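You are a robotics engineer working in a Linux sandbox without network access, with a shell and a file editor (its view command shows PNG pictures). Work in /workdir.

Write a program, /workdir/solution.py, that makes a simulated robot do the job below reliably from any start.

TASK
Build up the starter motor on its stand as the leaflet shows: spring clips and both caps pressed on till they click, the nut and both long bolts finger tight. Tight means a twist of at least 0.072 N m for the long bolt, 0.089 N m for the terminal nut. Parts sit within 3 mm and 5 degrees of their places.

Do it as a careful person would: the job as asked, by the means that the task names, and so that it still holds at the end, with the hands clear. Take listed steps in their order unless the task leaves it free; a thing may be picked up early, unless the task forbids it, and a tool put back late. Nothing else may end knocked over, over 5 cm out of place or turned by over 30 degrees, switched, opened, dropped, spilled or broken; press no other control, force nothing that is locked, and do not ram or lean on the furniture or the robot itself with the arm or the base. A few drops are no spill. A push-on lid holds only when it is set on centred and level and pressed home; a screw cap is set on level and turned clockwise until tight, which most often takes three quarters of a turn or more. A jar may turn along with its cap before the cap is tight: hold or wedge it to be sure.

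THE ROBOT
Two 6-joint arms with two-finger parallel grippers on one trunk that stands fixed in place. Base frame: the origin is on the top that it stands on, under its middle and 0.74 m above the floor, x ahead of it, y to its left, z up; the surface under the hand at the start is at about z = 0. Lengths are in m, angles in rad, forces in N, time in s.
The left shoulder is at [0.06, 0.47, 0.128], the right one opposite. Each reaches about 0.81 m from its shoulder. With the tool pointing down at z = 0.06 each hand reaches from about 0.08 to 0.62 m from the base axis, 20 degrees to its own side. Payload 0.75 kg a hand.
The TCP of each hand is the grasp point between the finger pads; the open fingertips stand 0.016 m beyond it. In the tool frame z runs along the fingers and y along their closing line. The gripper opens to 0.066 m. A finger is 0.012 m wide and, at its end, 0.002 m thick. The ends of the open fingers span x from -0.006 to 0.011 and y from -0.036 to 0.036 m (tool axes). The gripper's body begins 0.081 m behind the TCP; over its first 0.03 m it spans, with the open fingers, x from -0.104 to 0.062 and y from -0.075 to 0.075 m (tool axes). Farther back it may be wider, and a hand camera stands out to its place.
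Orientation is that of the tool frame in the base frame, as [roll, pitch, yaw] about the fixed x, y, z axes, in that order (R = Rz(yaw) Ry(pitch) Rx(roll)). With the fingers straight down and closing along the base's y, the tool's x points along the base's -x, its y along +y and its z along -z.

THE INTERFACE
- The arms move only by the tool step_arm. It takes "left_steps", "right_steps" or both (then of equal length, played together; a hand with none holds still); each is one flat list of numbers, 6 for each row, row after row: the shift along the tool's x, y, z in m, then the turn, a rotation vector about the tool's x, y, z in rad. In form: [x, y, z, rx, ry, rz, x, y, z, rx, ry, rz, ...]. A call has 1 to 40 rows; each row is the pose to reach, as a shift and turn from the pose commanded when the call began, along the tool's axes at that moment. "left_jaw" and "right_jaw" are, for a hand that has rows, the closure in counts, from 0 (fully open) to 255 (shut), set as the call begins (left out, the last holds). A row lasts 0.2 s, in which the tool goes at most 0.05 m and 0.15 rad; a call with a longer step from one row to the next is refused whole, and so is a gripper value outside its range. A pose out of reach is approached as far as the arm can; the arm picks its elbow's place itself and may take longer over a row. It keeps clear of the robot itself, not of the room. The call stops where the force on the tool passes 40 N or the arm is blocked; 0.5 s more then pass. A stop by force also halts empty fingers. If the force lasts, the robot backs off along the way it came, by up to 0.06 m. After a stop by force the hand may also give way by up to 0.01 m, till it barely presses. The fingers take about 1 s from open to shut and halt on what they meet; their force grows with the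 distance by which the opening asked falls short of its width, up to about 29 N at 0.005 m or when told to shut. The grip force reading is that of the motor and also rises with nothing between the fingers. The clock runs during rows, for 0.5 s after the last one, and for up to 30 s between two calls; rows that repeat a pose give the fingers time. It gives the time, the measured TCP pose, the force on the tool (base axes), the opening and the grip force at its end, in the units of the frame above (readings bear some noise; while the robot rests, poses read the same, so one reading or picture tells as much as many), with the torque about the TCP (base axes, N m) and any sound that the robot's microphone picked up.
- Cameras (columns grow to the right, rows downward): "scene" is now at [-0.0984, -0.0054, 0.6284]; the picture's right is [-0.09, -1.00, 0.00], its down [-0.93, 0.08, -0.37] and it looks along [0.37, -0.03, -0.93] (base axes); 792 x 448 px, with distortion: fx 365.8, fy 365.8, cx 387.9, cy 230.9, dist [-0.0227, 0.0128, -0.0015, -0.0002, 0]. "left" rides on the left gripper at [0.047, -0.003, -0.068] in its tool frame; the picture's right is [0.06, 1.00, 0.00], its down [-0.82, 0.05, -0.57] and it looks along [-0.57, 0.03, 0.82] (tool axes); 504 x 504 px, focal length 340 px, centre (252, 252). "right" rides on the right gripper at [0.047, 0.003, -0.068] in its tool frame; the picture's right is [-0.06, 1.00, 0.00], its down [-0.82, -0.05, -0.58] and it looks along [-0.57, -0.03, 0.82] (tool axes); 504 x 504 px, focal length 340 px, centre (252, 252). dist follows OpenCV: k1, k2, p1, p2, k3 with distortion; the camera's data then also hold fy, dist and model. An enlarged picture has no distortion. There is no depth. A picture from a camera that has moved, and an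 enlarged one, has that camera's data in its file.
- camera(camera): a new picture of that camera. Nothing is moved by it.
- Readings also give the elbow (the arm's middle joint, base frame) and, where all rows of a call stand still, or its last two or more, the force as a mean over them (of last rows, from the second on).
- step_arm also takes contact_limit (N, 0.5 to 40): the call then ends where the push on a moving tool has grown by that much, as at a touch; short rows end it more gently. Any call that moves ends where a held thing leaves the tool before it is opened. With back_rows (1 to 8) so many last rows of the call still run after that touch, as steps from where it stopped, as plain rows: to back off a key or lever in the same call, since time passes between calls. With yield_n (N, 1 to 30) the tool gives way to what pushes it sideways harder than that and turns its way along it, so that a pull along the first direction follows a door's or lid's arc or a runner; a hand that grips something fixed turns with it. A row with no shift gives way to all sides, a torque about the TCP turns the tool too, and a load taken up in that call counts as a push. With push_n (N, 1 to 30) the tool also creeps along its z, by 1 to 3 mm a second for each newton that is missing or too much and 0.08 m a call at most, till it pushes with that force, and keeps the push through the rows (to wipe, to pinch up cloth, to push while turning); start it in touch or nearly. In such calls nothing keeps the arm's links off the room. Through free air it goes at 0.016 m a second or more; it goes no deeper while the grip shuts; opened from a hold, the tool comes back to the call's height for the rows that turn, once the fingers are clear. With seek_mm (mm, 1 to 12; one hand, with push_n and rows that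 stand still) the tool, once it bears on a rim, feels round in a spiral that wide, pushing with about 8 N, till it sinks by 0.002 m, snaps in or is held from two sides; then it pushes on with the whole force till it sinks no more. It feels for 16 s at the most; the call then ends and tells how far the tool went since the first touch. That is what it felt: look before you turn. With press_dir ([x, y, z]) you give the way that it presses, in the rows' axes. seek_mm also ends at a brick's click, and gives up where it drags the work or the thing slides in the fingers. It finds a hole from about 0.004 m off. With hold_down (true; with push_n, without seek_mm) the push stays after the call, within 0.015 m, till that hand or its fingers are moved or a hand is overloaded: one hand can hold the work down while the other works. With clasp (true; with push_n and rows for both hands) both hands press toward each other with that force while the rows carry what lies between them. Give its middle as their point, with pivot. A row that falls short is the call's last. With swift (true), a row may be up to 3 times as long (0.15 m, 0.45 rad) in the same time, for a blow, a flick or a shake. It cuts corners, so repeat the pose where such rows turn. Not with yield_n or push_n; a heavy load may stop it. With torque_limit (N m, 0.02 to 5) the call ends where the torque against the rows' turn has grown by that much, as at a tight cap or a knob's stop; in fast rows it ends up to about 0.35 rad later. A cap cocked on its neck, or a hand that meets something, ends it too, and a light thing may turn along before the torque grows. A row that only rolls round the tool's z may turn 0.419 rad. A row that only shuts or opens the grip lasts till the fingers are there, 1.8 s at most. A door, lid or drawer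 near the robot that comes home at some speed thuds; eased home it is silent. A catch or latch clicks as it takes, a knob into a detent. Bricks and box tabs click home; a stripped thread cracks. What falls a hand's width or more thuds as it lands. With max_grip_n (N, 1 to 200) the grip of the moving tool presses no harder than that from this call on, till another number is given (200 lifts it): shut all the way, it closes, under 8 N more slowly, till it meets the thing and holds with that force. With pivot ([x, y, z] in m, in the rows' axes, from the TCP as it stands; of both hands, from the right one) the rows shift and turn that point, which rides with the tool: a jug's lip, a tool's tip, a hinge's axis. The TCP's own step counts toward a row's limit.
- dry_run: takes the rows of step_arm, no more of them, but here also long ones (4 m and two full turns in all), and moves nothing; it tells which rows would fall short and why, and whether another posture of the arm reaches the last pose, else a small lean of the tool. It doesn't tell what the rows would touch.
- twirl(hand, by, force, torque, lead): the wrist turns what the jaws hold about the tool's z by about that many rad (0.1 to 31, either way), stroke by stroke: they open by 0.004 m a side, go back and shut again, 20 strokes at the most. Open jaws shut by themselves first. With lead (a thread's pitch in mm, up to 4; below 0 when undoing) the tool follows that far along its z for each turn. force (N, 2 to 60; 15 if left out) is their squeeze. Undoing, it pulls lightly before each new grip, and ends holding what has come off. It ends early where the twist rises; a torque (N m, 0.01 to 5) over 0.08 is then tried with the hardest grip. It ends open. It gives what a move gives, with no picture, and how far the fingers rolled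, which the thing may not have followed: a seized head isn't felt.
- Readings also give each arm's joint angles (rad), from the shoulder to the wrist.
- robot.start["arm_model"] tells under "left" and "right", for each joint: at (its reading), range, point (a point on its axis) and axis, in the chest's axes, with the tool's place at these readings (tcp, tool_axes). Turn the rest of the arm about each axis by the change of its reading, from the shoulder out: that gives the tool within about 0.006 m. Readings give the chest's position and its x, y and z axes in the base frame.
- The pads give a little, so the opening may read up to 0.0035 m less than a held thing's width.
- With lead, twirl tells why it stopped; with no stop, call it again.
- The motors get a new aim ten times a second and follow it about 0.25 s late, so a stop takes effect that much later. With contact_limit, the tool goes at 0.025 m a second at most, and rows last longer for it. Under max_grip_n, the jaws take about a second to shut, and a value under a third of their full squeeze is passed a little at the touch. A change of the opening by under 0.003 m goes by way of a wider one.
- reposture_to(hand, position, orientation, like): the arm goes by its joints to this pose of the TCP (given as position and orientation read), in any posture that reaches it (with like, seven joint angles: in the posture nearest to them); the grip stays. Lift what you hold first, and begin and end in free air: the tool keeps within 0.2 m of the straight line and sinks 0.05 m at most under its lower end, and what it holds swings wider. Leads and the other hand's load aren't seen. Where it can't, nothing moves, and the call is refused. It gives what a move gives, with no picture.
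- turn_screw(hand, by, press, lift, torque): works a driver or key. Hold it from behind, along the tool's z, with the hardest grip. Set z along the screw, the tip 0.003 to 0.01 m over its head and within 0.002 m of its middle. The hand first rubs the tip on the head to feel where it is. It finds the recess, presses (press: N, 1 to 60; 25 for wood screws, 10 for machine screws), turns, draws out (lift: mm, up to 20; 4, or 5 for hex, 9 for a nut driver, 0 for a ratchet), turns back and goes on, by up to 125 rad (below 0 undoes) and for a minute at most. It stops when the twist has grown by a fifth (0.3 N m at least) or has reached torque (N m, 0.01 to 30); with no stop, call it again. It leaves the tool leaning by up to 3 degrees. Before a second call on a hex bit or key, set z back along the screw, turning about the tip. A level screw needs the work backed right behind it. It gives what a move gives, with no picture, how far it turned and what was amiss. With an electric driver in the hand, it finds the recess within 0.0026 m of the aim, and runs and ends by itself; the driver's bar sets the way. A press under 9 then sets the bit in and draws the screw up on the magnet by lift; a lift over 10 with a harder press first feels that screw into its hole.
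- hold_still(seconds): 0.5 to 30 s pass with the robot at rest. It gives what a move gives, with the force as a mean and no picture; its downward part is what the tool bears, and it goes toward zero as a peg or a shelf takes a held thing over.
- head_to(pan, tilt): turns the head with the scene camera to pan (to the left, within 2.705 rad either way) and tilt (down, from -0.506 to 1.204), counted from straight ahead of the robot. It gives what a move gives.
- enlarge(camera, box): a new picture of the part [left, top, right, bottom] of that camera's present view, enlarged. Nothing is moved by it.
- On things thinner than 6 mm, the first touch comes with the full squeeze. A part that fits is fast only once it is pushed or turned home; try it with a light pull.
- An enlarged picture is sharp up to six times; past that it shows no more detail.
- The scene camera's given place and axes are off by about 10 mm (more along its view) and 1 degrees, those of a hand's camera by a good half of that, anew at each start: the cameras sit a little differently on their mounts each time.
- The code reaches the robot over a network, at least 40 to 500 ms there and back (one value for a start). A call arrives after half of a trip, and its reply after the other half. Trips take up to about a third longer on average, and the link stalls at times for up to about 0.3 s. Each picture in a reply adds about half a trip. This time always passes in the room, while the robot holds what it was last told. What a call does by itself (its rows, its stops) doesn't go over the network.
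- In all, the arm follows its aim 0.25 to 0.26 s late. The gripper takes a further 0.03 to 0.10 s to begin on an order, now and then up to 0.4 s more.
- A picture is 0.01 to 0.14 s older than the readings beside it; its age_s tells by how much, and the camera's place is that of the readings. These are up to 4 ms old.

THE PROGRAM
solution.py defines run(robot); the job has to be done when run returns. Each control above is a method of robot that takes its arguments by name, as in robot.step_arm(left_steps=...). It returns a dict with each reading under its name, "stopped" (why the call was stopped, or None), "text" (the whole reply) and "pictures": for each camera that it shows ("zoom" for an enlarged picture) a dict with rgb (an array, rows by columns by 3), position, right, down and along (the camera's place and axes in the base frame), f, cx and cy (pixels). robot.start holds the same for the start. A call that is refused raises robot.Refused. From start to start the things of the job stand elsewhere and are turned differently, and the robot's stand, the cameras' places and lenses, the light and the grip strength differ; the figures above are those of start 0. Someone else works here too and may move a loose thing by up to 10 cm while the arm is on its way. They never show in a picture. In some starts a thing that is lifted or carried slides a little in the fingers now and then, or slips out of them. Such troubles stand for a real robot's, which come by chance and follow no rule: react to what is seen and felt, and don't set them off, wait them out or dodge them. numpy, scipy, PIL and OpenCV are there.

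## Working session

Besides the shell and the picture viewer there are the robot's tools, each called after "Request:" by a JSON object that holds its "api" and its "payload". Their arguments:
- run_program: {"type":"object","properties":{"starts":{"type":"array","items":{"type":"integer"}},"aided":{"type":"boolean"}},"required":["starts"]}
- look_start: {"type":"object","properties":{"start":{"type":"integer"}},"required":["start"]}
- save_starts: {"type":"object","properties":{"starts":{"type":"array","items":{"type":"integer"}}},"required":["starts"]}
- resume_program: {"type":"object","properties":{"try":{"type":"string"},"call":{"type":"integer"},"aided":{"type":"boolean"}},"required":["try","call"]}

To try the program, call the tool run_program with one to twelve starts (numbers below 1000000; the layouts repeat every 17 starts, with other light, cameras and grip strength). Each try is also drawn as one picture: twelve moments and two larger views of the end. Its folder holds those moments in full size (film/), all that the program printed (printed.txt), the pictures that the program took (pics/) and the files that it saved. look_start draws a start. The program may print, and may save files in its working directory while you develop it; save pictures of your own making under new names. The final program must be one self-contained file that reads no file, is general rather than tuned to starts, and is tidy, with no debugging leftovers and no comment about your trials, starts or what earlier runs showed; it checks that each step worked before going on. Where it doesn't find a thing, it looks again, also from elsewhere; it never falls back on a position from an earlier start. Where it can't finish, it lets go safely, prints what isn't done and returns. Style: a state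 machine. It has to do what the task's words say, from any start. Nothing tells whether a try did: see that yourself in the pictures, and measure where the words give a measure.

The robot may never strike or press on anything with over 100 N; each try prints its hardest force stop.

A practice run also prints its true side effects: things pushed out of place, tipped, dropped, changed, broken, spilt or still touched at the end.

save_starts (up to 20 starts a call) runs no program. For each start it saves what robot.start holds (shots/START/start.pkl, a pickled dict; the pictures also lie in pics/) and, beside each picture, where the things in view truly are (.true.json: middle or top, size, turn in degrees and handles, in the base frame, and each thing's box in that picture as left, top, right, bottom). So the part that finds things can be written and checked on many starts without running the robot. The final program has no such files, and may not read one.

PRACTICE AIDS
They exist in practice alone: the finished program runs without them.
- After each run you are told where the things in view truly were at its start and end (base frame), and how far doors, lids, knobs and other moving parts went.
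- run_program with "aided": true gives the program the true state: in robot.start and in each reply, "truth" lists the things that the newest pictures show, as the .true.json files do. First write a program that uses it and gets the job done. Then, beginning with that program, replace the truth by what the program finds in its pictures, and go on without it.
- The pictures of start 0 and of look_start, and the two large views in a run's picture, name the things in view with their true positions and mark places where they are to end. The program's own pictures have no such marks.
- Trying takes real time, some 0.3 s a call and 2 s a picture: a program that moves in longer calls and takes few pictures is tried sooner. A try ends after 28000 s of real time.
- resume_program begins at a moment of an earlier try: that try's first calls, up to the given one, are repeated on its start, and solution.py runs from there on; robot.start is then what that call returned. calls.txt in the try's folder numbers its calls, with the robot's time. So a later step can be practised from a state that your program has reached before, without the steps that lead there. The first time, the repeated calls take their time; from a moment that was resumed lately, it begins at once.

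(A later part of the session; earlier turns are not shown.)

```bash
cd /workdir && cat src/60_job*
```

```text
# ---------------------------------------------------------------- the job

class Job:
    """A state machine: each state is a method that does one thing, checks it and names the next state."""

    ATTEMPTS = 12

    def __init__(self, robot):
        self.robot, self.table = robot, Table(robot)
        self.hands = {side: Hand(robot, side, self.table) for side in ("left", "right")}
        self.todo, self.failures, self.tried = list(STEPS), 0, []
        self.hand = self.hands["left"]
        self.part = self.grip = self.hole = self.lifted = self.turn = self.level = self.aim = self.misses = None
        self.axis = self.sweep = None

    @property
    def step(self):
        return self.todo[0]

    @property
    def spent(self):
        return self.failures > self.ATTEMPTS

    @property
    def clicked(self):
        return self.table.clicks > 0

    @property
    def proud(self):
        """How far above its seat the part should stand for now."""
        return 0 if self.step.click and self.clicked else self.step.proud

    def run(self, state):
        while state:
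            checkpoint(self, state)
            try:
                state = state()
            except (Trouble, self.robot.Refused, np.linalg.LinAlgError) as trouble:
                log("trouble", self, trouble)
                print(f"Trouble: {trouble}.")
                self.failures += 1
                state = None if self.failures > self.ATTEMPTS + 2 else self.recover
        print("Not done: " + ", ".join(step.kind.name for step in self.todo) if self.todo else "The motor is built up.")

    # ------------------------------------------------------------ finding and taking a part

    def prepare(self):
        self.robot.head_to(pan=0, tilt=1.2)
        self.table.room.put("unseen", np.eye(4), [(200, 0, 300, 450, 0, 200)])
        for hand in self.hands.values():
            hand.regain_command()
            hand.park()
        del self.table.room.things["unseen"]
        return self.survey

    def survey(self):
        for hand in self.hands.values():
            hand.park()
        if self.failures > 5 and self.part:
            self.hand.unlearn()
        self.table.survey([step.kind for step in self.todo], self.step.kind if self.failures else None)
        log("survey", self, [part.kind for part in self.table.loose if tilt_of(part.T) > 0.6])
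        return self.choose

    def search(self):
        """Looks for the next part with the hands' cameras, where the head's does not show it."""
        kind = self.step.kind
        for hand in sorted(self.hands.values(), key=lambda hand: hand is not self.hand):
            self.use(hand)
            for x, y, yaw in ((170, 220, 1.2), (20, 150, 2.0), (20, 300, 2.0), (330, 100, 1.2), (330, 330, 0.4)):
                goal = hand.facing(np.array([x, hand.sign * y, 0]), 330, self.failures % 3 * 0.3 - hand.sign * yaw, 0.3)
                q, wanted = hand.reach(goal), [kind]
                if q is not None and hand.gap(q, hand_points(OPEN)) > 12:
                    hand.travel(goal, OPEN)
                    self.table.find_loose([hand.picture()], wanted, kind)
                    if not wanted:
                        return self.choose
        self.table.refuted.clear()
        raise Trouble(f"the {kind.name} is not to be seen")

    def use(self, hand):
        """Makes this hand the working one, with the other one out of its way."""
        if self.hand is not hand:
            self.hand.park()
        self.hand = hand
        if not hand.calibrated:
            hand.calibrate()

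    def choose(self):
        """Takes the part for the next step, and the hand on its side."""
        if not self.todo:
            return self.finish
        parts = [part for part in self.table.loose if part.kind is self.step.kind]
        if not parts:
            self.failures += 1
            return self.survey if self.failures < 2 else self.finish if self.spent else self.search
        self.part = max(parts, key=lambda part: self.table.room.gap(part.T[None, :3, 3] + (0, 0, 10), (part, "table")))
        self.use(self.hands["left" if self.part.T[1, 3] > 0 else "right"])
        return self.examine

    def examine(self):
        """After trouble a part on the table may have fallen over; a look from aslant tells how it stands or lies."""
        hand, part, kind = self.hand, self.part, self.part.kind
        if self.failures and kind.rests and apply(part.T, kind.outside)[:, 2].min() < 2.5:
            middle = apply(part.T, (0, 0, kind.height / 2))
            yaws = np.array([0, 1, -1, 2, -2, 3, -3, 4]) * np.pi / 4 + np.sin(2 * self.failures) - hand.sign * 1.2
            for goal in islice(hand.viewpoints(middle, 125 + kind.height, yaws, -0.25, (part,)), 1):
                hand.travel(goal, OPEN)
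                view = hand.picture()
                hand.sight_loose(view, part, hand.sight_lie(view, part))
                log("part", self, part.T, part.T)
        return self.plan

    def best_turn(self, hand, hold):
        """How well, and turned which way, the hand can set the part on its seat if it holds it so."""
        step, seat, ranked = self.step, self.table.seat(self.step), []
        for turn in np.radians(range(0, 360, step.kind.period if step.kind.period >= 180 else 30)):
            goal = seat @ flat(0, 0, 0, turn) @ inv(hold)
            facing = np.arctan2(-goal[1, 0], -goal[0, 0]) - yaw_of(self.table.stand)
            off = min([abs(wrap(facing - aim)) for aim in np.radians(step.aims)], default=0)
            q = hand.reach(flat(0, 0, step.entry + 15) @ goal) if off < 0.6 else None
            if q is not None and q[2] > 0.4:
                room = hand.gap(q, hand_points(OPEN / 2), [*self.table.fitted.values(), "stand"])
                ranked.append((min(room, 15) / 5 - 5 * off - abs(q[5]) - abs(q[3]), turn))
        return max(ranked, default=None)

    def best_grip(self, awkward):
        """The grip that leaves the hand most room at the part and, if it can be had, serves at the seat."""
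        hand, part, best = self.hand, self.part, None
        grips = part.kind.grips(part.T, awkward)
        for grip in grips:
            goal = part.T @ grip.T
            leeway = hand.leeway(goal, grip.opening)
            room = hand.clearance(goal, grip.opening, grip.span[0], (part,)) if leeway > -5 else -np.inf
            failed = sum(np.linalg.norm(twist(inv(T) @ goal) * (1, 1, 1, 40, 40, 40)) < 6 for T in self.tried)
            grip.merit += min(3 * room - 4, room, 8 + room / 10) + 2 * min(0, leeway - 4) - 6 * (not grip.final) - 3 * failed
        for grip in sorted(grips, key=lambda grip: -grip.merit)[:120 if awkward else 30]:
            if grip.merit <= (best.merit if best else -40):
                break
            if grip.final and self.best_turn(hand, inv(grip.T)) is None:
                grip.final, grip.merit = False, grip.merit - (np.inf if part.kind.lean else 6)
            if grip.merit > (best.merit if best else -40) and hand.allowed(part.T @ grip.T, grip.opening):
                best = grip
        return best

    def plan(self):
        """Settles on a grip: a handy one if it has room, or else an awkward one or one of the other hand."""
        first = self.hand
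        other, = (hand for hand in self.hands.values() if hand is not first)
        plans = []
        for hand, awkward in ((first, False), (first, True), (other, False))[:3 if abs(self.part.T[1, 3]) < 150 else 2]:
            if all(grip.merit < -3 for _, grip in plans):
                self.use(hand)
                plans += [(hand, grip) for grip in [self.best_grip(awkward)] if grip]
        if not plans:
            self.table.forget(self.part)
            raise Trouble(f"the {self.part.kind.name} is out of reach")
        hand, self.grip = max(plans, key=lambda plan: plan[1].merit)
        log("grips", self, self.grip.merit, hand.side, np.degrees(np.pi - tilt_of(self.part.T @ self.grip.T)), self.grip.opening, self.grip.final)
        self.use(hand)
        return self.approach

    def approach(self):
        """Goes over the part and finds it with the hand's camera; plans anew where it stands otherwise than thought."""
        hand, part, kind = self.hand, self.part, self.part.kind
        before, standing = part.T, tilt_of(part.T) < 0.6
        distance = max(40, kind.height - kind.tips + 10) if standing else 50
        hand.travel(short_of(part.T @ self.grip.T, distance, self.grip.endwise), self.grip.opening)
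        hand.sight_loose(hand.picture(), part, before)
        log("part", self, before, part.T)
        change = twist(inv(before) @ part.T)
        if np.linalg.norm(change[:3]) < 6 and np.linalg.norm(change[3:]) < 0.25:
            return self.grasp
        self.failures += 0.5
        return self.finish if self.spent else self.plan

    def grasp(self):
        hand, part, grip = self.hand, self.part, self.grip
        hand.lower(part.T @ grip.T, 0, grip.endwise)
        hand.shut_on(part.kind, grip.span)
        hold = inv(hand.tool) @ part.T
        hold[1, 3] = inv(grip.T)[1, 3]
        hand.carry(part, hold)
        self.table.forget(part)
        standing = tilt_of(part.T) < 0.6
        if part.kind.lean and part.T[2, 3] < 10:
            self.hole = part.T[:3, 3] if standing else None
        hand.rise(self.step.entry + 10 if standing and part.T[2, 3] > 10 else 65 if part.kind.lean else 30)
        hand.check_held()
        self.lifted = hand.tool
        self.failures += not grip.final
        return self.size_up if grip.final else self.set_down

    def size_up(self):
        """Looks how the part sits in the fingers, over the place that it was lifted from."""
        hand = self.hand
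        if np.linalg.norm(hand.miss(self.lifted)) > 5:
            hand.travel(self.lifted)
        hand.check_held(hand.picture(), plain=True)
        return self.bring

    def landings(self):
        """Tool poses that set the held part down at a free place, those with most room now and for the next grip first."""
        hand, kind = self.hand, self.part.kind
        if kind.lean and self.hole is not None:
            places, U = [self.hole], inv(hand.hold)
        else:
            places, U = self.table.free_places(hand.sign)[:10], kind.landing(hand.hold)[1]
        following = U @ hand.hold @ max(kind.grips(U @ hand.hold, False), key=lambda grip: grip.merit).T
        spots = [flat(*at) @ turn for at in places for turn in turns(range(0, 360, 30))]
        rooms = [min(hand.clearance(spot @ T, hand.span[1] + 10, hand.span[0]) for T in (U, following)) for spot in spots]
        return [spots[i] @ U for i in np.argsort(rooms)[::-1][:20] if rooms[i] > -np.inf]

    def set_down(self):
        """Sets the held part down, as nearly upright as it goes, where it can be taken anew."""
        hand, part, kind = self.hand, self.part, self.part.kind
        goal = next((goal for goal in self.landings() if hand.allowed(goal)), None)
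        if goal is None:
            raise Trouble(f"there is no place for the {kind.name}")
        log("landing", self, goal[:3, 3], np.degrees(np.pi - tilt_of(goal)), np.degrees(tilt_of(goal @ hand.hold)))
        hand.travel(flat(0, 0, 65 if kind.lean else 20) @ goal)
        hand.check_held()
        hand.lower(flat(0, 0, 2) @ goal)
        hand.move(flat(0, 0, -1) @ goal, pace=3, push=2)
        T = hand.tool @ hand.hold
        hand.let_go(10)
        self.table.put(part, T if tilt_of(T) > 0.6 else flat(*T[:2, 3], 4 * bool(kind.lean), yaw_of(T)))
        self.table.loose.append(part)
        hand.rise(max(35, kind.height - kind.tips + 10))
        return self.finish if self.spent else self.examine

    # ------------------------------------------------------------ fitting it

    def goal(self, rise=0.0):
        """The tool pose that has the held part so far over its seat."""
        return flat(*self.aim, rise) @ self.table.seat(self.step) @ flat(0, 0, 0, self.turn) @ inv(self.hand.hold)

    def height(self):
        """How far over its seat the held part is."""
        return -self.hand.miss(self.goal())[2]

    def bring(self):
        """Carries the part over its seat, turned the way that suits the hand best."""
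        best = self.best_turn(self.hand, self.hand.hold)
        if best is None:
            raise Trouble(f"the place of the {self.step.kind.name} is out of reach")
        self.turn, self.level, self.misses, self.aim = best[1], self.step.entry, [], np.zeros(2)
        self.hand.travel(self.goal(self.level + 8))
        self.table.clicks = min(self.table.clicks, 0)
        return self.align

    def align(self):
        """Lines the part up with its seat by what the camera shows of both."""
        hand, base = self.hand, self.table.base_of(self.step)
        for _ in range(3):
            view = hand.picture()
            hand.check_held(view)
            hand.sight_motor(view)
            if base:
                seen = hand.sight(view, base.kind.shape, base.T, spread(0.3, 0.3, 0.1, 0.1, 0.1, 0.4), self.table.screens(base))
                if seen is not None:
                    self.table.put(base, flat(*seen[:2, 3], base.T[2, 3], yaw_of(seen)))
            goal = self.goal(self.level + 4)
            off, turn = hand.miss(goal), rotvec(goal @ inv(hand.tool))
            log("align", self, off, np.degrees(turn))
            if np.hypot(*off[:2]) < 2.5 and abs(off[2]) < 6 and np.linalg.norm(turn) < 0.035:
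                break
            hand.move(goal, pace=4)
        return self.insert

    def insert(self):
        """Lowers the part by stages, and stops where it does not follow."""
        hand, step = self.hand, self.step
        above, first = self.goal(self.level + 2), max(self.level - 4.5, step.proud)
        hand.move(above, pace=3)
        hand.settle(above)
        log("entry", self, hand.miss(above))
        for rise in np.linspace(first, step.proud, int((first - step.proud) / 7 + 1.9)):
            last = rise <= step.proud
            hand.move(self.goal(rise), pace=3.5, push=0)
            log("stage", self, rise, hand.miss(self.goal(rise)))
            if (1.2 if last else 2.8) < self.height() - rise < 6.5:
                hand.move(self.goal(rise), pace=3, push=3)
                log("pushed", self, rise, hand.miss(self.goal(rise)))
            if self.height() > rise + (step.drop if last else 2.8):
                return self.back_off
        if not hand.holds:
            raise Trouble(f"the {step.kind.name} is no longer in the hand")
        return self.press if step.click else self.release

    def back_off(self):
        """The part bears on a rim: lifts it off, and aims where the opening most likely is."""
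        hand, step = self.hand, self.step
        self.misses.append(self.aim - hand.miss(self.goal())[:2])
        if len(self.misses) > 7:
            raise Trouble(f"the {step.kind.name} does not go in")
        self.level = self.height() if self.height() < step.entry - 10 else max(self.height(), step.entry)
        places = np.mgrid[-2:2.1:0.2, -2:2.1:0.2].reshape(2, -1).T
        chance = np.exp(-0.5 * (places ** 2).sum(1) / 0.7 ** 2)
        for miss in self.misses:
            chance *= 1 - 0.8 * np.exp(-0.5 * ((places - miss) ** 2).sum(1) / 0.5 ** 2)
        self.aim = places[chance.argmax()]
        log("missed", self, self.misses[-1], self.height(), self.aim)
        hand.move(self.goal(self.level + 4), pace=3)
        return self.align

    def bear_down(self, forces):
        for force in forces:
            if not self.clicked:
                self.hand.move(flat(0, 0, -1) @ self.hand.tool, pace=3, push=force)
                log("pressed", self, force, self.hand.tool[:3, 3], self.hand.width, self.table.clicks)

    def press(self):
        """Presses the part home, ever harder, till it clicks."""
        self.bear_down((5, 8, 11, 14))
        if not self.clicked:
            self.hand.relax()
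            self.hand.check_held(self.hand.picture())
            log("unclicked", self, self.height())
            if self.height() > self.step.proud + 2:
                return self.back_off
        return self.release

    def release(self):
        """Lets go; a part that has clicked is kept pressed meanwhile, or the hand would pull it off again."""
        kind = self.part.kind
        self.hand.let_go(10, 4 if self.clicked else 0)
        self.hand.rise(max(35, kind.height - kind.tips + 10))
        return self.verify

    def poke(self):
        """Presses with the shut fingertips on a part that has not clicked, then on its fellows, one of which may have come undone."""
        hand, kind = self.hand, self.step.kind
        facing = np.arctan2(-hand.tool[1, 0], -hand.tool[0, 0])
        for step in [self.step] + [step for step in self.table.fitted if step.kind is kind]:
            if not self.clicked:
                yaw = np.radians(step.aims[0]) + yaw_of(self.table.stand) if step.aims else facing
                goal = upright(*apply(self.table.seat(step), (0, 0, kind.height + step.proud)), yaw) @ pose((-4, 0, -FINGERTIPS))
                hand.travel(flat(0, 0, 12) @ goal, 0)
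                hand.sight_motor(hand.picture())
                hand.lower(flat(0, 0, 1) @ goal)
                hand.move(flat(0, 0, -step.proud) @ goal, pace=2, push=2)
                self.bear_down((5, 8, 11, 14, 18))
                hand.move(flat(0, 0, 22) @ goal, pace=8)
        if not self.clicked:
            raise Trouble(f"the {kind.name} does not click")
        return self.inspect

    def offset(self, T):
        """How far a pose of the part lies beside its place and above it, and its lean and turn in degrees."""
        step = self.step
        U = inv(self.table.seat(step)) @ T
        turn = wrap(yaw_of(U), np.radians(step.kind.period)) if step.kind.period >= 180 else 0
        return np.hypot(*U[:2, 3]), U[2, 3], np.degrees(tilt_of(U)), np.degrees(abs(turn))

    def accept(self, seen):
        """If the part is seen in its place, notes it there and names the next state."""
        step, seat = self.step, self.table.seat(self.step)
        aside, above, lean, turn = self.offset(seen)
        unclicked = step.click and not self.clicked
        if aside < 2.5 and -3.5 < above < 2.8 + self.proud and max(lean, turn * max(1, step.kind.radius / 22)) < (12 if unclicked else 4.5):
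            self.table.forget(self.part)
            self.table.put(self.part, flat(*(seat[:2, 3] + np.clip((seen - seat)[:2, 3], -1.2, 1.2)), seat[2, 3], yaw_of(seen)))
            return self.poke if unclicked else self.tighten if step.torque else self.book
        return None

    def verify(self):
        """Looks whether the part has stayed where the hand left it, and whether that is its place."""
        hand, part, step = self.hand, self.part, self.step
        view = hand.picture()
        hand.sight_motor(view, [(part.kind.shape, part.T, 1.5)])
        expected = flat(*self.table.seat(step)[:3, 3] + (0, 0, self.proud), yaw_of(part.T))
        seen = hand.sight(view, part.kind.shape, expected, spread(0.6, 0.6, 2.5, 1, 1, 2), self.table.screens(part), part.kind.spins, 0.4)
        log("verify", self, self.table.seat(step), part.T, seen)
        self.level = step.proud
        return seen is not None and self.accept(seen) or self.inspect

    def tighten(self):
        """Brings the open hand down on the axis of a nut or bolt, with the wrist wound back."""
        hand, part, kind = self.hand, self.part, self.step.kind
        goals = [part.T @ upright(0, 0, kind.tips + FINGERTIPS, turn) for turn in np.radians(HEXAGON)]
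        ways = [(q, goal) for goal in goals if (q := hand.reach(goal)) is not None]
        if not ways:
            raise Trouble(f"the {kind.name} is out of reach")
        self.sweep = hand.roll_range(ways[0][0])
        log("range", self, *self.sweep)
        q, goal = min(ways, key=lambda way: (way[0][5] < self.sweep[0], way[0][5]))
        self.axis = goal @ flat(0, 0, 0, -q[5])
        hand.travel(flat(0, 0, self.level + 25) @ goal, kind.width + 9)
        hand.lower(flat(0, 0, self.level) @ goal)
        return self.stroke

    def stroke(self):
        """Turns the part as far as the wrist goes. It is done when it is tight and all the way down its thread."""
        hand, step, kind = self.hand, self.step, self.step.kind
        hand.hover(flat(0, 0, max(self.level, 0)) @ self.axis @ flat(0, 0, 0, hand.q[5]))
        hand.shut_on(kind, (kind.width, kind.width))
        hand.move(hand.tool, push=2)
        start = hand.q[5]
        tight = not hand.roll(self.sweep[1] - start, 0.27, torque_limit=0.11) and hand.holds and self.wrench()
        self.level -= max(hand.q[5] - start, 1.5) * step.pitch / 2 / np.pi
        log("rolled", self, self.level, hand.miss(flat(0, 0, max(self.level, 0)) @ self.axis), hand.twist_felt * 100)
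        self.table.put(self.part, flat(*self.part.T[:3, 3], yaw_of(hand.tool @ upright(0, 0, 0))))
        hand.relax(kind.width + 9)
        if self.level < -3 or tight and self.level > 1.2:
            raise Trouble(f"the {kind.name} does not screw down as it should")
        if tight:
            hand.rise(30)
            return self.book
        hand.roll(-np.floor((hand.q[5] - self.sweep[0]) / (np.pi / 3)) * np.pi / 3, 0.41)
        return self.stroke

    def wrench(self):
        """Turns on by small steps; tells whether the twist rose well over what counts as tight."""
        hand, most = self.hand, 0.0
        for _ in range(10):
            hand.roll(0.02, 0.02)
            most = max(most, hand.twist_felt)
            log("twisted", self, 100 * hand.twist_felt, hand.width)
            if most > self.step.torque + 0.07:
                break
        return most > self.step.torque + 0.035

    def book(self):
        self.table.fitted[self.todo.pop(0)] = self.part
        self.part, self.grip, self.failures, self.tried, self.table.clicks = None, None, 0, [], 0
        return self.choose

    def finish(self):
        for hand in self.hands.values():
            hand.park()

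    # ------------------------------------------------------------ after trouble

    def recover(self):
        """Gets the hand clear, and takes the step up again from a state that fits."""
        hand, spent = self.hand, self.spent
        if self.table.stand is None or not self.todo:
            return None if spent else self.prepare
        at_motor = np.linalg.norm((hand.tool - self.table.stand)[:2, 3]) < 110
        if self.grip:
            self.tried.append(self.part.T @ self.grip.T)
        if hand.part and hand.holds:
            hand.rise(np.clip(self.step.entry + 10 - self.height(), 10, 150) if at_motor and self.misses is not None else 20)
            anew = not self.grip.final or self.failures % 2 == 0 and not hand.part.kind.lean
            return self.set_down if spent or anew else self.size_up
        hand.carry(None)
        if self.part not in self.table.loose:
            self.table.forget(self.part)
        hand.picture()
        hand.let_go(12)
        hand.rise(50)
        hand.picture()
        return self.finish if spent else self.inspect if at_motor and self.part else self.survey

    def inspect(self):
        """Looks at the seat from two sides. A part that sits askew there is taken again."""
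        hand, part, step = self.hand, self.part, self.step
        seat, views = self.table.seat(step), []
        inward = np.radians(step.aims[0]) + yaw_of(self.table.stand) if step.aims else -hand.sign * 1.2
        for turn in (0.6, -0.6, 0, 1.3, -1.3):
            goal = hand.facing(apply(seat, (0, 0, part.kind.height)), 150, inward + turn, -0.15)
            q = hand.reach(goal)
            if len(views) < 2 and q is not None and hand.gap(q, hand_points(OPEN)) > 8:
                hand.travel(goal, OPEN)
                views.append(hand.picture())
                hand.sight_motor(views[-1])
        others = self.table.screens(Part(part.kind, seat), part)
        fits = [locate(views, part.kind.shape, seat @ flat(0, 0, rise), doubt, others, part.kind.turns(15), tries=5)
                for rise, doubt in ((self.proud, spread(0.8, 0.8, 3, 1.5, 1.5, 5)), (min(step.entry, 8), spread(3, 3, 5, 10, 10, 8)))
                if views]
        for fit in fits:
            log("inspected", self, fit.score, fit.count, inv(seat) @ fit.T)
        fit = max(fits, key=lambda fit: fit.score - 0.05 * (fit is not fits[0]), default=None)
        if fit is None or fit.score < 0.4:
            self.table.forget(part)
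            return self.survey
        self.table.put(part, fit.T)
        self.level = np.clip(self.offset(fit.T)[1] + 0.5, 0, step.proud)
        stuck = step.click and not self.clicked and self.failures % 3 >= 2
        return not stuck and self.accept(fit.T) or self.plan
```

```bash
cd /workdir && cat src/50_arm.py src/58_hand.py
```

```text
# ---------------------------------------------------------------- one arm

class Trouble(Exception):
    """A step did not go as it should."""


def upright(x, y, z, yaw=0.0, lean=0.0):
    """A tool pose with the fingers down; at yaw 0 its camera looks ahead, and a lean makes it look steeper."""
    return flat(x, y, z, yaw) @ pose(turn=(0, np.pi + lean, 0))


def short_of(goal, distance, endwise=False):
    """The tool pose so far above the goal, or so far back along the fingers."""
    return goal @ pose((0, 0, -distance)) if endwise else flat(0, 0, distance) @ goal


class Arm:
    """Moves one hand to true poses.

    The readings come from the motors, so a Kalman filter learns from pictures how the true hand lies to
    them. The joints are soft and stick, so each is commanded past its aim by what it is known to trail.
    """

    BASE, ZEROS, SAG, MOUNT, PLAY = slice(0, 4), slice(4, 10), slice(10, 13), slice(13, 19), slice(19, 25)
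    PLAY_SIZE = 0.0008
    STIFFNESS = np.array([43, 265, 227, 10.4, 37, 10.4])                 # N m for each rad
    TRAIL_DOUBT = np.array([1.2, 3, 2.5, 1.5, 1.5, 1.5]) / 1000
    JITTER = np.array([0.8, 1.5, 3, 1, 2, 1.5]) / 1000
    CROSSING = 92.0                                                      # the least height of a way across the table

    def __init__(self, robot, side, room):
        self.robot, self.side, self.room = robot, side, room
        self.load, self.weight, self.foot = np.zeros((0, 3)), 0.0, np.array([0, 0, FINGERTIPS])
        model, start = robot.start["arm_model"][side], robot.start
        self.joints = [j for j, axis in enumerate(model["axis"]) if np.any(axis)]
        chest = np.eye(4)
        chest[:3, :3], chest[:3, 3] = np.transpose(start["chest axes"]), 1000 * np.array(start["chest position"])
        self.axes = np.array(model["axis"])[self.joints] @ chest[:3, :3].T
        self.axes /= np.linalg.norm(self.axes, axis=1)[:, None]
        self.pivots = apply(chest, 1000 * np.array(model["point"])[self.joints])
        self.rest, self.limits = np.array(model["at"])[self.joints], np.array(model["range"])[self.joints]
        self.limits[[2, 4], 0] = 0.25, 0.2                               # with elbow or wrist straight the arm cannot be steered
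        self.q = self.rest.copy()
        self.rest_pose = self.command = self._read_pose(start)
        self.lens = inv(self.rest_pose) @ View(start["pictures"][side]).T
        self.unlearn()
        self.heading, self.trim = np.zeros(6), np.zeros((6, 2))
        self.trim_doubt = self.TRAIL_DOUBT[:, None, None] ** 2 * np.eye(2)
        self.reply, self.width = start, 1000 * start[side + "_width"]

    def unlearn(self):
        """Takes the readings as they come again, with all their doubt."""
        self.x, self.calibrated = np.zeros(25), False
        self.P = np.diag(np.r_[2.5, 2.5, 1.5, 0.005, [0.02] * 3, [0.04] * 3, [0.004] * 3,
                               5, 5, 12, [0.009] * 3, [self.PLAY_SIZE] * 6] ** 2)

    def _read_pose(self, reply):
        turn = Rotation.from_euler("xyz", reply[self.side + "_orientation"]).as_rotvec()
        return pose(1000 * np.array(reply[self.side + "_position"]), turn)

    def chain(self, q):
        """The tool pose at these joint angles, each joint's pivot, and how each joint moves the tool."""
        T, pivots, axes = np.eye(4), [], []
        for axis, pivot, turn in zip(self.axes, self.pivots, q - self.rest):
            pivots.append(apply(T, pivot))
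            axes.append(T[:3, :3] @ axis)
            step = pose(turn=axis * turn)
            step[:3, 3] = pivot - step[:3, :3] @ pivot
            T = T @ step
        T, pivots, axes = T @ self.rest_pose, np.array(pivots), np.array(axes)
        return T, pivots, np.c_[np.cross(axes, T[:3, 3] - pivots), axes].T

    def solve(self, T, q):
        """The joint angles near q that give this pose by the plain chain, or None."""
        for _ in range(25):
            now, _, J = self.chain(q)
            error = np.r_[T[:3, 3] - now[:3, 3], rotvec(T @ inv(now))]
            if np.abs(error[:3]).max() < 0.005 and np.abs(error[3:]).max() < 2e-5:
                return q
            step = np.linalg.lstsq(J, error, rcond=None)[0]
            q = q + step * min(1.0, 0.4 / np.abs(step).max())
        return None

    def loads(self, q):
        """How hard the arm's weight bears on shoulder, elbow and wrist, each about 1 at full stretch."""
        T, pivots, J = self.chain(q)
        out = np.cross(J[3:, 1], (0, 0, 1))
        upper, fore, hand = np.diff(np.vstack([pivots[[1, 2, 4]], T[:3, 3]]) @ out)
        return np.array([(1.3 * upper + fore + 0.3 * hand) / 500, (fore + 0.3 * hand) / 300, hand / 200])

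    def _slack(self, q, x):
        slack = x[self.ZEROS] + x[self.PLAY]
        slack[[1, 2, 4]] += x[self.SAG] * self.loads(q)
        return slack

    def _base(self, x):
        return flat(180, 0) @ flat(*x[self.BASE]) @ flat(-180, 0)

    def tool_at(self, q, x=None):
        x = self.x if x is None else x
        return self._base(x) @ self.chain(q + self._slack(q, x))[0]

    def mount(self, x=None):
        error = (self.x if x is None else x)[self.MOUNT]
        return self.lens @ pose(error[:3], error[3:])

    @property
    def tool(self):
        return self.tool_at(self.q)

    def joints_for(self, T, q=None):
        """The readings at which the tool truly stands at T, or None where it cannot."""
        q = self.q if q is None else q
        bent = self.solve(inv(self._base(self.x)) @ T, q + self._slack(q, self.x))
        if bent is None:
            return None
        found = bent - self._slack(bent, self.x)
        return found if (self.spare(found) > np.minimum(0.05, self.spare(q) - 0.01)).all() else None

    def spare(self, q):
        """How far each joint is from its limits."""
        return np.minimum(q - self.limits[:, 0], self.limits[:, 1] - q)

    def reach(self, T):
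        """The readings for a pose anywhere on the table, with the elbow up, or None."""
        q = np.array([0, 0, 1.5, 0, 1.6, 0])
        bearing = lambda U: np.arctan2(*(apply(U, (0, 0, -200)) - self.pivots[0])[1::-1])
        q[0] = wrap(bearing(T) - bearing(self.chain(q)[0])) * np.sign(self.axes[0, 2])
        U, _, J = self.chain(q)
        q[5] = np.clip(wrap(yaw_of(T @ inv(U))) * np.sign(J[5, 5]), -2.9, 2.9)
        return self.joints_for(T, q)

    def _sensitivity(self, predict):
        T = predict(self.x)
        return T, np.array([twist(inv(T) @ predict(self.x + d)) * 1e5 for d in np.eye(25) * 1e-5]).T

    def _camera_at(self, x):
        return self.tool_at(self.q, x) @ self.mount(x)

    def camera_doubt(self):
        """The camera's pose, and its covariance in the camera's own axes."""
        T, H = self._sensitivity(self._camera_at)
        return T, H @ self.P @ H.T

    def _learn(self, predict, seen, cov):
        before = self.x.copy()
        for _ in range(3):
            T, H = self._sensitivity(predict)
            gain = self.P @ H.T @ np.linalg.inv(H @ self.P @ H.T + cov)
            self.x = before + gain @ (twist(inv(T) @ seen) + H @ (self.x - before))
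        self.P = self.P - gain @ H @ self.P
        self.P = (self.P + self.P.T) / 2

    def learn_camera(self, seen, cov):
        self._learn(self._camera_at, seen, cov + spread(0.08, 0.08, 0.08, 0.03, 0.03, 0.03))

    def learn_mount(self, seen, cov):
        self._learn(self.mount, seen, cov + spread(0.1, 0.1, 0.1, 0.05, 0.05, 0.05))

    def _note(self, reading):
        q, keep = self.solve(reading, self.q), np.ones(25)
        if q is None:
            q = np.array(self.reply[self.side + "_joint angles"])[self.joints]
        keep[self.PLAY] = np.exp(-np.abs(q - self.q).max() / 0.3)
        self.x = self.x * keep
        self.P = self.P * np.outer(keep, keep) + np.diag((1 - keep ** 2) * self.PLAY_SIZE ** 2)
        keep = np.exp(-np.abs(q - self.q)[:5].max() / 1.5)
        self.trim = self.trim * keep
        self.trim_doubt = self.trim_doubt * keep ** 2 + (1 - keep ** 2) * self.TRAIL_DOUBT[:, None, None] ** 2 * np.eye(2)
        self.q = q

    def take(self, reply):
        """Takes in the readings of a reply."""
        self.reply, self.width = reply, 1000 * reply[self.side + "_width"]
        reading = self._read_pose(reply)
        if np.abs(np.array(reply[self.side + "_joint angles"])[self.joints] - self.q).max() > 0.5:
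            self.q = np.array(reply[self.side + "_joint angles"])[self.joints]
            self.x[self.PLAY] = 0
        self._note(reading)
        if reply["stopped"]:
            self.command = reading

    def picture(self, box=None):
        """A view from the hand's camera, of the whole field or enlarged."""
        if box is None:
            picture = self.robot.camera(camera=self.side)["pictures"][self.side]
        else:
            picture = self.robot.enlarge(camera=self.side, box=box)["pictures"]["zoom"]
        view = View(picture)
        self._note(view.T @ inv(self.lens))
        view.T = self._camera_at(self.x)
        return view

    def lag(self, q, heading, push=0.0):
        """How far each joint's command has to lead it, moving the given way (0: amid its dead band)
        and pushing down with so many N."""
        load = self.loads(q)[0]
        droop = np.array([0, 6 - 24 * load, -4, 0, 0, 0]) / 1000 + self.trim[:, 0]
        friction = np.array([2.2, 6 + 13.5 * abs(load), 5.5, 1.5, 3.3, 2.5]) / 1000 + self.trim[:, 1]
        T, _, J = self.chain(q + self._slack(q, self.x))
        lever = T[:3, :3] @ self.load.mean(0) if len(self.load) else np.zeros(3)
        rise = J[2] + np.cross(J[3:].T, lever)[:, 2]
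        return droop + friction * heading + (self.weight - push) * rise / 1000 / self.STIFFNESS

    def learn_lag(self, aim, moved):
        """Learns from where the joints that were moved through free air have come to rest."""
        for j in np.flatnonzero(moved):
            h, doubt = np.array([1, self.heading[j]]), self.trim_doubt[j]
            gain = doubt @ h / (h @ doubt @ h + self.JITTER[j] ** 2)
            self.trim[j] += gain * np.clip(aim[j] - self.q[j], -4 * self.TRAIL_DOUBT[j], 4 * self.TRAIL_DOUBT[j])
            self.trim_doubt[j] += (0.2 * self.TRAIL_DOUBT[j]) ** 2 * np.eye(2) - np.outer(gain, h @ doubt)

    def send(self, commands, jaw=None, **options):
        """Plays a list of commanded poses, one a row, with further rows where a step is too long."""
        rows, last = [], self.command
        for T in commands:
            step = twist(inv(last) @ T)
            n = int(max(np.linalg.norm(step[:3]) / 48, np.linalg.norm(step[3:]) / 0.145)) + 1
            rows += [last @ pose(step[:3] * i / n, step[3:] * i / n) for i in range(1, n + 1)]
            last = T
        if jaw is not None:
            options[self.side + "_jaw"] = int(round(np.clip(255 * (1 - jaw / OPEN), 0, 255)))
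        while rows:
            steps = np.array([twist(inv(self.command) @ T) for T in rows[:40]])
            sudden = np.flatnonzero(np.linalg.norm(np.diff(steps[:, 3:], axis=0), axis=1) > 0.149)
            n = sudden[0] + 1 if len(sudden) else len(steps)
            options[self.side + "_steps"] = (steps[:n] * (0.001, 0.001, 0.001, 1, 1, 1)).ravel().tolist()
            reply = self.robot.step_arm(**options)
            self.command, rows = rows[n - 1], rows[n:]
            self.take(reply)
            if reply["stopped"] or "out of reach" in reply["text"]:
                self.regain_command()
                raise Trouble(f"the {self.side} arm stopped short: {reply['stopped'] or 'out of reach'}")

    def regain_command(self):
        """Gives the arm a known commanded pose again, where it stands."""
        T = self.chain(self.q + self.lag(self.q, np.zeros(6)))[0]
        turn = Rotation.from_matrix(T[:3, :3]).as_euler("xyz")
        self.heading = np.zeros(6)
        with suppress(self.robot.Refused):
            reply = self.robot.reposture_to(hand=self.side, position=(T[:3, 3] / 1000).tolist(), orientation=turn.tolist(),
                                            like=list(self.reply[self.side + "_joint angles"]))
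            self.command = T
            self.take(reply)

    def line(self, goals, pace=40.0, q=None):
        """Joint angles along straight lines through the goals, pace mm apart."""
        q = self.q if q is None else q
        last, path = self.tool_at(q), []
        for goal in goals:
            shift, turn = goal[:3, 3] - last[:3, 3], rotvec(goal @ inv(last))
            n = int(max(np.linalg.norm(shift) / pace, np.linalg.norm(turn) / min(0.12, pace / 150))) + 1
            for i in range(1, n + 1):
                T = pose(last[:3, 3] + shift * i / n, turn * i / n)
                T[:3, :3] = T[:3, :3] @ last[:3, :3]
                q = self.joints_for(T, q)
                if q is None:
                    raise Trouble(f"the {self.side} hand cannot reach a pose")
                path.append(q)
            last = goal
        return path

    def swing(self, start, end):
        """Joint angles that go evenly from start to end, a row apart."""
        poses = [self.chain(start + (end - start) * t)[0] for t in np.linspace(0, 1, 7)]
        steps = np.array([twist(inv(a) @ b) for a, b in zip(poses, poses[1:])])
        n = int(6 * max(np.linalg.norm(steps[:, :3], axis=1).max() / 44, np.linalg.norm(steps[:, 3:], axis=1).max() / 0.135)) + 1
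        return [start + (end - start) * i / n for i in range(1, n + 1)]

    def gap(self, q, hand, without=()):
        """How near the arm, the given points of its hand and its load come to anything."""
        T, pivots, J = self.chain(q + self._slack(q, self.x))
        base, heel = self._base(self.x), pivots[2] - 0.2 * np.cross(J[3:, 1], pivots[2] - pivots[1])
        joints = np.vstack([heel, pivots[2:5], apply(T, (0, 0, -130))])
        links = np.vstack([np.linspace(a, b, 6) for a, b in zip(joints, joints[1:])])
        points = apply(base @ T, np.vstack([hand, self.load]))
        return min(self.room.gap(points, without), self.room.gap(apply(base, links), (self.side, *without)) - 25)

    def raised(self, q, height, pace=42):
        """The way straight up from q to this height, or as far as the arm gets."""
        T, path = self.tool_at(q), []
        for z in np.linspace(T[2, 3], height, int(max(height - T[2, 3], 0) / pace + 1.99))[1:]:
            q = self.joints_for(flat(0, 0, z - T[2, 3]) @ T, q)
            if q is None or q[2] < 0.3:
                break
            path.append(q)
        return path

    def route(self, end, width):
        """The lowest clear way to the joint angles end: up, across and down."""
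        hand = hand_points(max(width, self.width))
        gap = lambda q: self.gap(q, hand, (self.side,))
        levels = np.maximum([self.tool[2, 3], self.tool_at(end)[2, 3]], self.CROSSING + self.foot[2])
        if np.abs(end - self.q).max() < 0.1:
            levels = [self.tool[2, 3], self.tool_at(end)[2, 3]]
        tightest = min(gap(self.q), gap(end), 0) - 5
        for margin, detour in ((12, False), (12, True), (5, False), (5, True), (0, False), (tightest, False)):
< truncated lines 299-337 >
... self.foot).T, 20 * J[3:]])
        turn = self.q[1] - q[1]
        return q + np.insert(np.linalg.lstsq(np.delete(J, 1, 1), -J[:, 1] * turn, rcond=None)[0], 1, turn)

    def travel(self, goal, jaw=None, rest=2):
        """Goes to a pose by a clear way."""
        end = self.reach(goal)
        if end is None:
            raise Trouble(f"the {self.side} hand cannot reach a pose")
        self.follow(self.route(end, jaw or 0), rest, jaw)

    def rise(self, height):
        """Goes straight up by so much, or as far as the arm gets."""
        top = self.tool[2, 3] + height
        self.follow(self.raised(self.q, top, 12) or [self.q], rest=2)

    def settle(self, goal, within=0.6):
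        """Corrects the foot's place sideways, at about the height that it has."""
        for _ in range(2):
            miss = self.miss(goal)
            if np.hypot(*miss[:2]) < within:
                break
            self.move(flat(0, 0, -np.clip(miss[2], -1.5, 1.5)) @ goal, pace=10)

    def hover(self, goal):
        """Corrects the hand's place till it is near enough to the goal, and rather under than over it."""
        for _ in range(5):
            miss = self.miss(goal)
            log("hover", self, miss)
            if np.hypot(*miss[:2]) < 1.8 and -1.3 < miss[2] < 1.8:
                break
            self.move(goal, pace=3)

    def relax(self, jaw=None, push=0.0):
        """Stops pushing, or pushes down with no more than so many N, without moving."""
        self.heading = np.zeros(6)
        self.send([self.chain(self.q + self.lag(self.q, self.heading, push))[0]], jaw)

    def roll(self, angle, pace, **options):
        """Turns the wrist alone, so many rad a row; tells whether it went all the way."""
        turns = np.linspace(0, angle, int(abs(angle) / pace) + 2)[1:]
        rows = np.c_[np.zeros((len(turns), 5)), turns].ravel().tolist()
        reply = self.robot.step_arm(**{self.side + "_steps": rows}, **options)
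        self.command = self.command @ flat(0, 0, 0, angle)
        self.take(reply)
        if reply["stopped"] or "out of reach" in reply["text"]:
            self.regain_command()
            return False
        return True

    def objections(self, path):
        """Which of these joint angles the robot's own guard would not let the arm reach."""
        over = self.raised(path[0], 170, 200) or path[:1]
        lead_in, steps = list(np.linspace(self.q, over[-1], 7)[1:]), [np.zeros(6)]
        for q in lead_in + list(path):
            step = twist(inv(self.command) @ self.chain(q)[0])
            other_way = step[3:] * (1 - 2 * np.pi / (np.linalg.norm(step[3:]) + 1e-9))
            steps.append(np.r_[step[:3] / 1000, min(step[3:], other_way, key=lambda turn: np.linalg.norm(turn - steps[-1][3:]))])
        answer = self.robot.dry_run(**{self.side + "_steps": np.ravel(steps[1:]).tolist()})["text"]
        short = re.search(r"fall short: row ([\d, ]+)", answer)
        log("guard", self, answer)
        rows = [int(row) - 1 - len(lead_in) for row in re.findall(r"\d+", short[1])] if short else []
        return [row for row in rows if row >= 0]

    def miss(self, goal):
        """How far the foot of the hand or its load is from where it would be with the tool at goal."""
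        return apply(goal, self.foot) - apply(self.tool, self.foot)


# ---------------------------------------------------------------- one hand, its camera and what it holds

class Hand(Arm):
    """An arm that looks at things and holds a part; hold is that part's pose in the tool frame."""

    def __init__(self, robot, side, table):
        super().__init__(robot, side, table.room)
        self.table, self.sign = table, 1 if side == "left" else -1
        self.part = self.hold = self.hold_doubt = self.span = None
        self.parking = upright(210, 330 * self.sign, 290, -0.6 * self.sign)

    def take(self, reply):
        heard = "".join(re.findall(r"heard:(.*)", reply["text"]))
        self.table.clicks += heard.count("snap") - heard.count("pop")
        super().take(reply)

    def park(self):
        if np.linalg.norm(self.miss(self.parking)) > 40:
            self.travel(self.parking, rest=0)

    def facing(self, point, distance, yaw, lean):
        """The tool pose from which the camera sees a point a little above its picture's middle."""
        T = upright(0, 0, 0, yaw, lean)
        T[:3, 3] = point - apply(T @ self.lens, (0, -0.15 * distance, distance))
        return T

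    def viewpoints(self, point, distance, yaws, lean, without=()):
        """Those poses, facing a point these ways, that the hand can get to and that show the point."""
        for yaw in yaws:
            goal = self.facing(point, distance, yaw, lean)
            q = self.reach(goal)
            if (q is not None and self.gap(q, hand_points(OPEN)) > 10 and self.leeway(goal, OPEN) > 8
                    and not self.room.screens(point, (goal @ self.lens)[:3, 3], without)):
                yield goal

    def screens(self):
        """What the hand itself hides from its camera."""
        held = [(self.part.kind.shape, self.tool @ self.hold, 0.8)] if self.part else []
        return [(fingers(self.width), self.tool, 1.2 if self.calibrated else 6)] + held

    def sight(self, view, shape, T, cov, others=(), ways=(np.eye(4),), least=0.3):
        """Finds a thing that is expected at T and learns from it where the camera is. Gives its pose or None."""
        view.T, doubt = self.camera_doubt()
        doubt = carried(doubt + spread(0.4, 0.4, 0.4, 0.15, 0.15, 0.15), inv(T) @ view.T)
        fit = locate([view], shape, T, cov + doubt, self.screens() + list(others), ways)
        log("sight", self, view, shape, fit, self.screens() + list(others))
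        if fit.score < least:
            return None
        expected, before = fit.prior if cov[5, 5] > 0.01 else T, inv(view.T) @ fit.seen
        self.learn_camera(expected @ inv(before), carried(fit.doubt + cov, before))
        view.T = self.camera_doubt()[0]
        return blend(expected, cov, view.T @ before, fit.doubt)

    def sight_motor(self, view, others=()):
        ways = turns((0,) if self.calibrated else (-2.3, 0, 2.3))
        return self.sight(view, self.table.motor(), self.table.stand, spread(*[0.03] * 6), others, ways) is not None

    def sight_lie(self, view, part):
        """The likeliest way that a part stands or lies, about where it was last seen."""
        kind, others, ground = part.kind, self.screens() + self.table.screens(part), part.kind.ground(part.T)
        guesses = [(2 + kind.height / 5, ways) for ways in list(kind.lies(10))[bool(kind.lean):]] + [(2.5, [inv(ground) @ part.T])]
        fits = [locate([view], kind.shape, ground, spread(off, off, 1, 1, 1, 8), others, ways, 5) for off, ways in guesses]
        log("lies", self, view, kind, fits)
        T = max((fit.T for fit in fits), key=lambda U: evidence(view, kind.shape, U, others))
        if kind is brush:
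            T = max(T, kind.reversed(T), key=lambda U: lead_shows(view, U))
        return T if tilt_of(T) > 0.6 else flat(*T[:2, 3], 0, yaw_of(T))

    def sight_loose(self, view, part, T):
        """Finds a loose part that stands or lies about at T, and notes where."""
        kind, ways = part.kind, part.kind.turns(10)
        if tilt_of(T) > 0.6:
            doubt, ways = carried(spread(2, 2, 0.7, 3, 3, 4), inv(T) @ kind.ground(T)), turns((0,))
        else:
            doubt = spread(3, 3, 0.7, 1.5, 1.5, 8) if T[2, 3] > 2 else spread(3, 3, 0.25, 0.1, 0.1, 8)
        seen = self.sight(view, kind.shape, T, doubt, self.table.screens(part), ways, least=0.42)
        if seen is None:
            self.table.forget(part)
            self.table.refuted.append(Part(kind, part.T))
            raise Trouble(f"the {kind.name} is not where it was")
        self.table.put(part, kind.like(seen, T))

    def sight_fingers(self, view):
        """Learns from the fingers how the camera sits on the hand."""
        view.T = self.lens
        fit = locate([view], fingers(self.width), np.eye(4), carried(spread(8, 8, 6, 0.6, 0.6, 0.6), view.T),
                     ways=[pose(view.T[:3, 2] * depth) for depth in range(-39, 40, 3)], tries=10)
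        log("fingers", self, view, fingers(self.width), fit, ())
        if fit.score > 0.79:
            self.learn_mount(inv(fit.seen) @ view.T, carried(fit.doubt, inv(view.T)))
        return fit.score > 0.79

    def pinch(self):
        """The place between the fingertips, on the held part."""
        return inv(self.hold) @ pose((self.part.kind.across, 0, FINGERTIPS - 2))

    def sight_held(self, view, plain):
        """Finds the held part between the fingers, where it was or has slid or swung to. A plain ground tells more."""
        view.T, kind, pinch = self.mount(), self.part.kind, self.pinch()
        swing = min(5, 100 / kind.height)
        slid = carried(spread(1.5, 0.6, 2.5, swing / 2, swing, 2), pinch)
        doubt = carried(spread(1, 0.7, 1, 0.7, 1, 0.8), pinch) if plain else self.hold_doubt + slid / 400
        swings = [(0, angle, 0) for angle in (-0.3, -0.15, 0.15, 0.3)] + [(angle, 0, 0) for angle in (-0.2, -0.1, 0.1, 0.2) if kind.aside]
        others = [(fingers(self.width), np.eye(4), 0.6), (self.table.motor(), inv(self.tool) @ self.table.stand, 0)]
        fits = [locate([view], kind.shape, self.hold, cov, others) for cov in (doubt + slid / 25, slid)]
        fits.append(locate([view], kind.shape, self.hold, slid, others, [pinch @ pose(turn=turn) @ inv(pinch) for turn in swings] + kind.spins))
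        fit = fits[np.argmax([fit.score - n / np.sqrt(fits[0].count + 1) for n, fit in enumerate(fits)])]
        log("held", self, view, kind.shape, fit, others[:1])
        if fit.score < 0.3:
            return False
        shift, noise = twist(inv(self.hold) @ fit.seen), fit.doubt * (1 if plain else 3)
        odd, before = shift @ np.linalg.solve(doubt + noise, shift), self.hold
        if odd > 15:
            doubt = doubt + slid
        self.carry(self.part, blend(self.hold, doubt, fit.seen, noise))
        self.hold_doubt = doubt - doubt @ np.linalg.solve(doubt + noise, doubt)
        log("hold", self, odd, inv(before) @ self.hold)
        return True

    def calibrate(self):
        """Looks at its own fingers, and at the motor from several sides."""
        top = max([81] + [part.T[2, 3] + part.kind.height for part in self.table.fitted.values()])
        middle, seen, fingers_seen = apply(self.table.stand, (0, -15, top - 10)), 0, 0
        for yaw, lean, distance in ((0, 0.1, 300), (1.5, 0.1, 260), (1.3, -0.35, 260), (-1.0, 0.3, 250), (2.4, 0.1, 240),
                                    (0.6, -0.3, 200), (0.2, -0.1, 170), (1.6, -0.1, 170)):
            goal = self.facing(middle, distance, -self.sign * yaw, lean)
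            q = self.reach(goal)
            if (seen < 5 or not fingers_seen) and q is not None and self.gap(q, hand_points(OPEN)) > 12:
                self.travel(goal, OPEN)
                view = self.picture()
                if fingers_seen < 2:
                    fingers_seen += self.sight_fingers(view)
                seen += self.sight_motor(view)
        if seen < 3 or not fingers_seen:
            raise Trouble(f"the {self.side} hand's camera does not show the stand and the fingers")
        self.calibrated = True

    def carry(self, part, hold=None):
        """Notes what the hand holds, and how."""
        self.part, self.hold = part, hold
        self.load = apply(hold, part.kind.outside) if part else np.zeros((0, 3))
        self.weight, self.foot = (part.kind.weight, hold[:3, 3]) if part else (0.0, np.array([0, 0, FINGERTIPS]))

    def shut_on(self, kind, span):
        self.span = span
        self.relax(jaw=0)
        log("grasped", self, self.width)
        if not self.holds:
            raise Trouble(f"the fingers missed the {kind.name}")

    @property
    def holds(self):
        """Whether the fingers are as far apart as what they were shut on is wide."""
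        return max(self.span[0] - 4.5, 0.4) < self.width < self.span[1] + 3

    def check_held(self, view=None, plain=False):
        if not self.holds or view and not self.sight_held(view, plain):
            raise Trouble(f"the {self.part.kind.name} is no longer in the hand")

    def clearance(self, goal, opening, width, without=()):
        """The room that the hand has on its way down to a pose, and there as it shuts from this opening to that width."""
        ways = [self.reach(flat(0, 0, rise) @ goal) for rise in (0, 15, 35)]
        if any(q is None or self.spare(q).min() < 0.12 for q in ways):
            return -np.inf
        shutting = np.vstack([hand_points(round(w)) for w in np.linspace(width, opening, 3)])
        room = min(self.gap(q, shutting if q is ways[0] else hand_points(opening), ("table", *without)) for q in ways)
        return min(room, apply(goal, BODY_CORNERS)[:, 2].min()) - 0.3 * abs(ways[0][5])

    def leeway(self, goal, opening):
        """About how far the hand stays outside the zone that the robot's own guard keeps round the arm's foot."""
        x, y, z = (apply(goal, hand_points(opening, False)) - (*self.pivots[0, :2], 88)).T
        return float(np.maximum(np.hypot(x, y) - 112.5, z).min())

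    def allowed(self, goal, opening=None):
        """Whether that guard lets the hand down to this pose; it goes by the fingers' present opening."""
        if opening and self.leeway(goal, opening) < 15 and abs(self.width - opening) > 3:
            self.park()
            self.relax(opening)
        return not self.objections([self.reach(flat(0, 0, rise) @ goal) for rise in (35, 0)])

    def lower(self, goal, push=None, endwise=False):
        """Goes down to a pose, the last of it slowly and without turning back."""
        for rise, pace in ((12, 12), (5, 4)):
            if self.tool[2, 3] > goal[2, 3] + rise + 3:
                self.move(short_of(goal, rise, endwise), pace=pace)
        self.move(goal, pace=3, push=push)
        log("lowered", self, self.miss(goal))

    def let_go(self, spare, push=0.0):
        """Eases its push to so many N and opens the fingers by so much."""
        if self.part:
            self.relax(push=push)
            self.table.put(self.part, self.tool @ self.hold)
            self.carry(None)
        self.relax(self.width + spare, push)

    @property
    def twist_felt(self):
        """The torque against a clockwise turn, less the wrist's own friction."""
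        return self.reply[self.side + "_wrist_torque"][2] - 0.04

    def roll_range(self, q):
        """The widest range of the wrist's angle in which the hand keeps clear of the robot."""
        angles = np.linspace(-2.7, 2.7, 28)
        barred = angles[self.objections([np.r_[q[:5], angle] for angle in angles])]
        bounds = np.r_[-3.3, barred, 3.3]
        widest = np.diff(bounds).argmax()
        return bounds[widest] + 0.35, bounds[widest + 1] - 0.35
```

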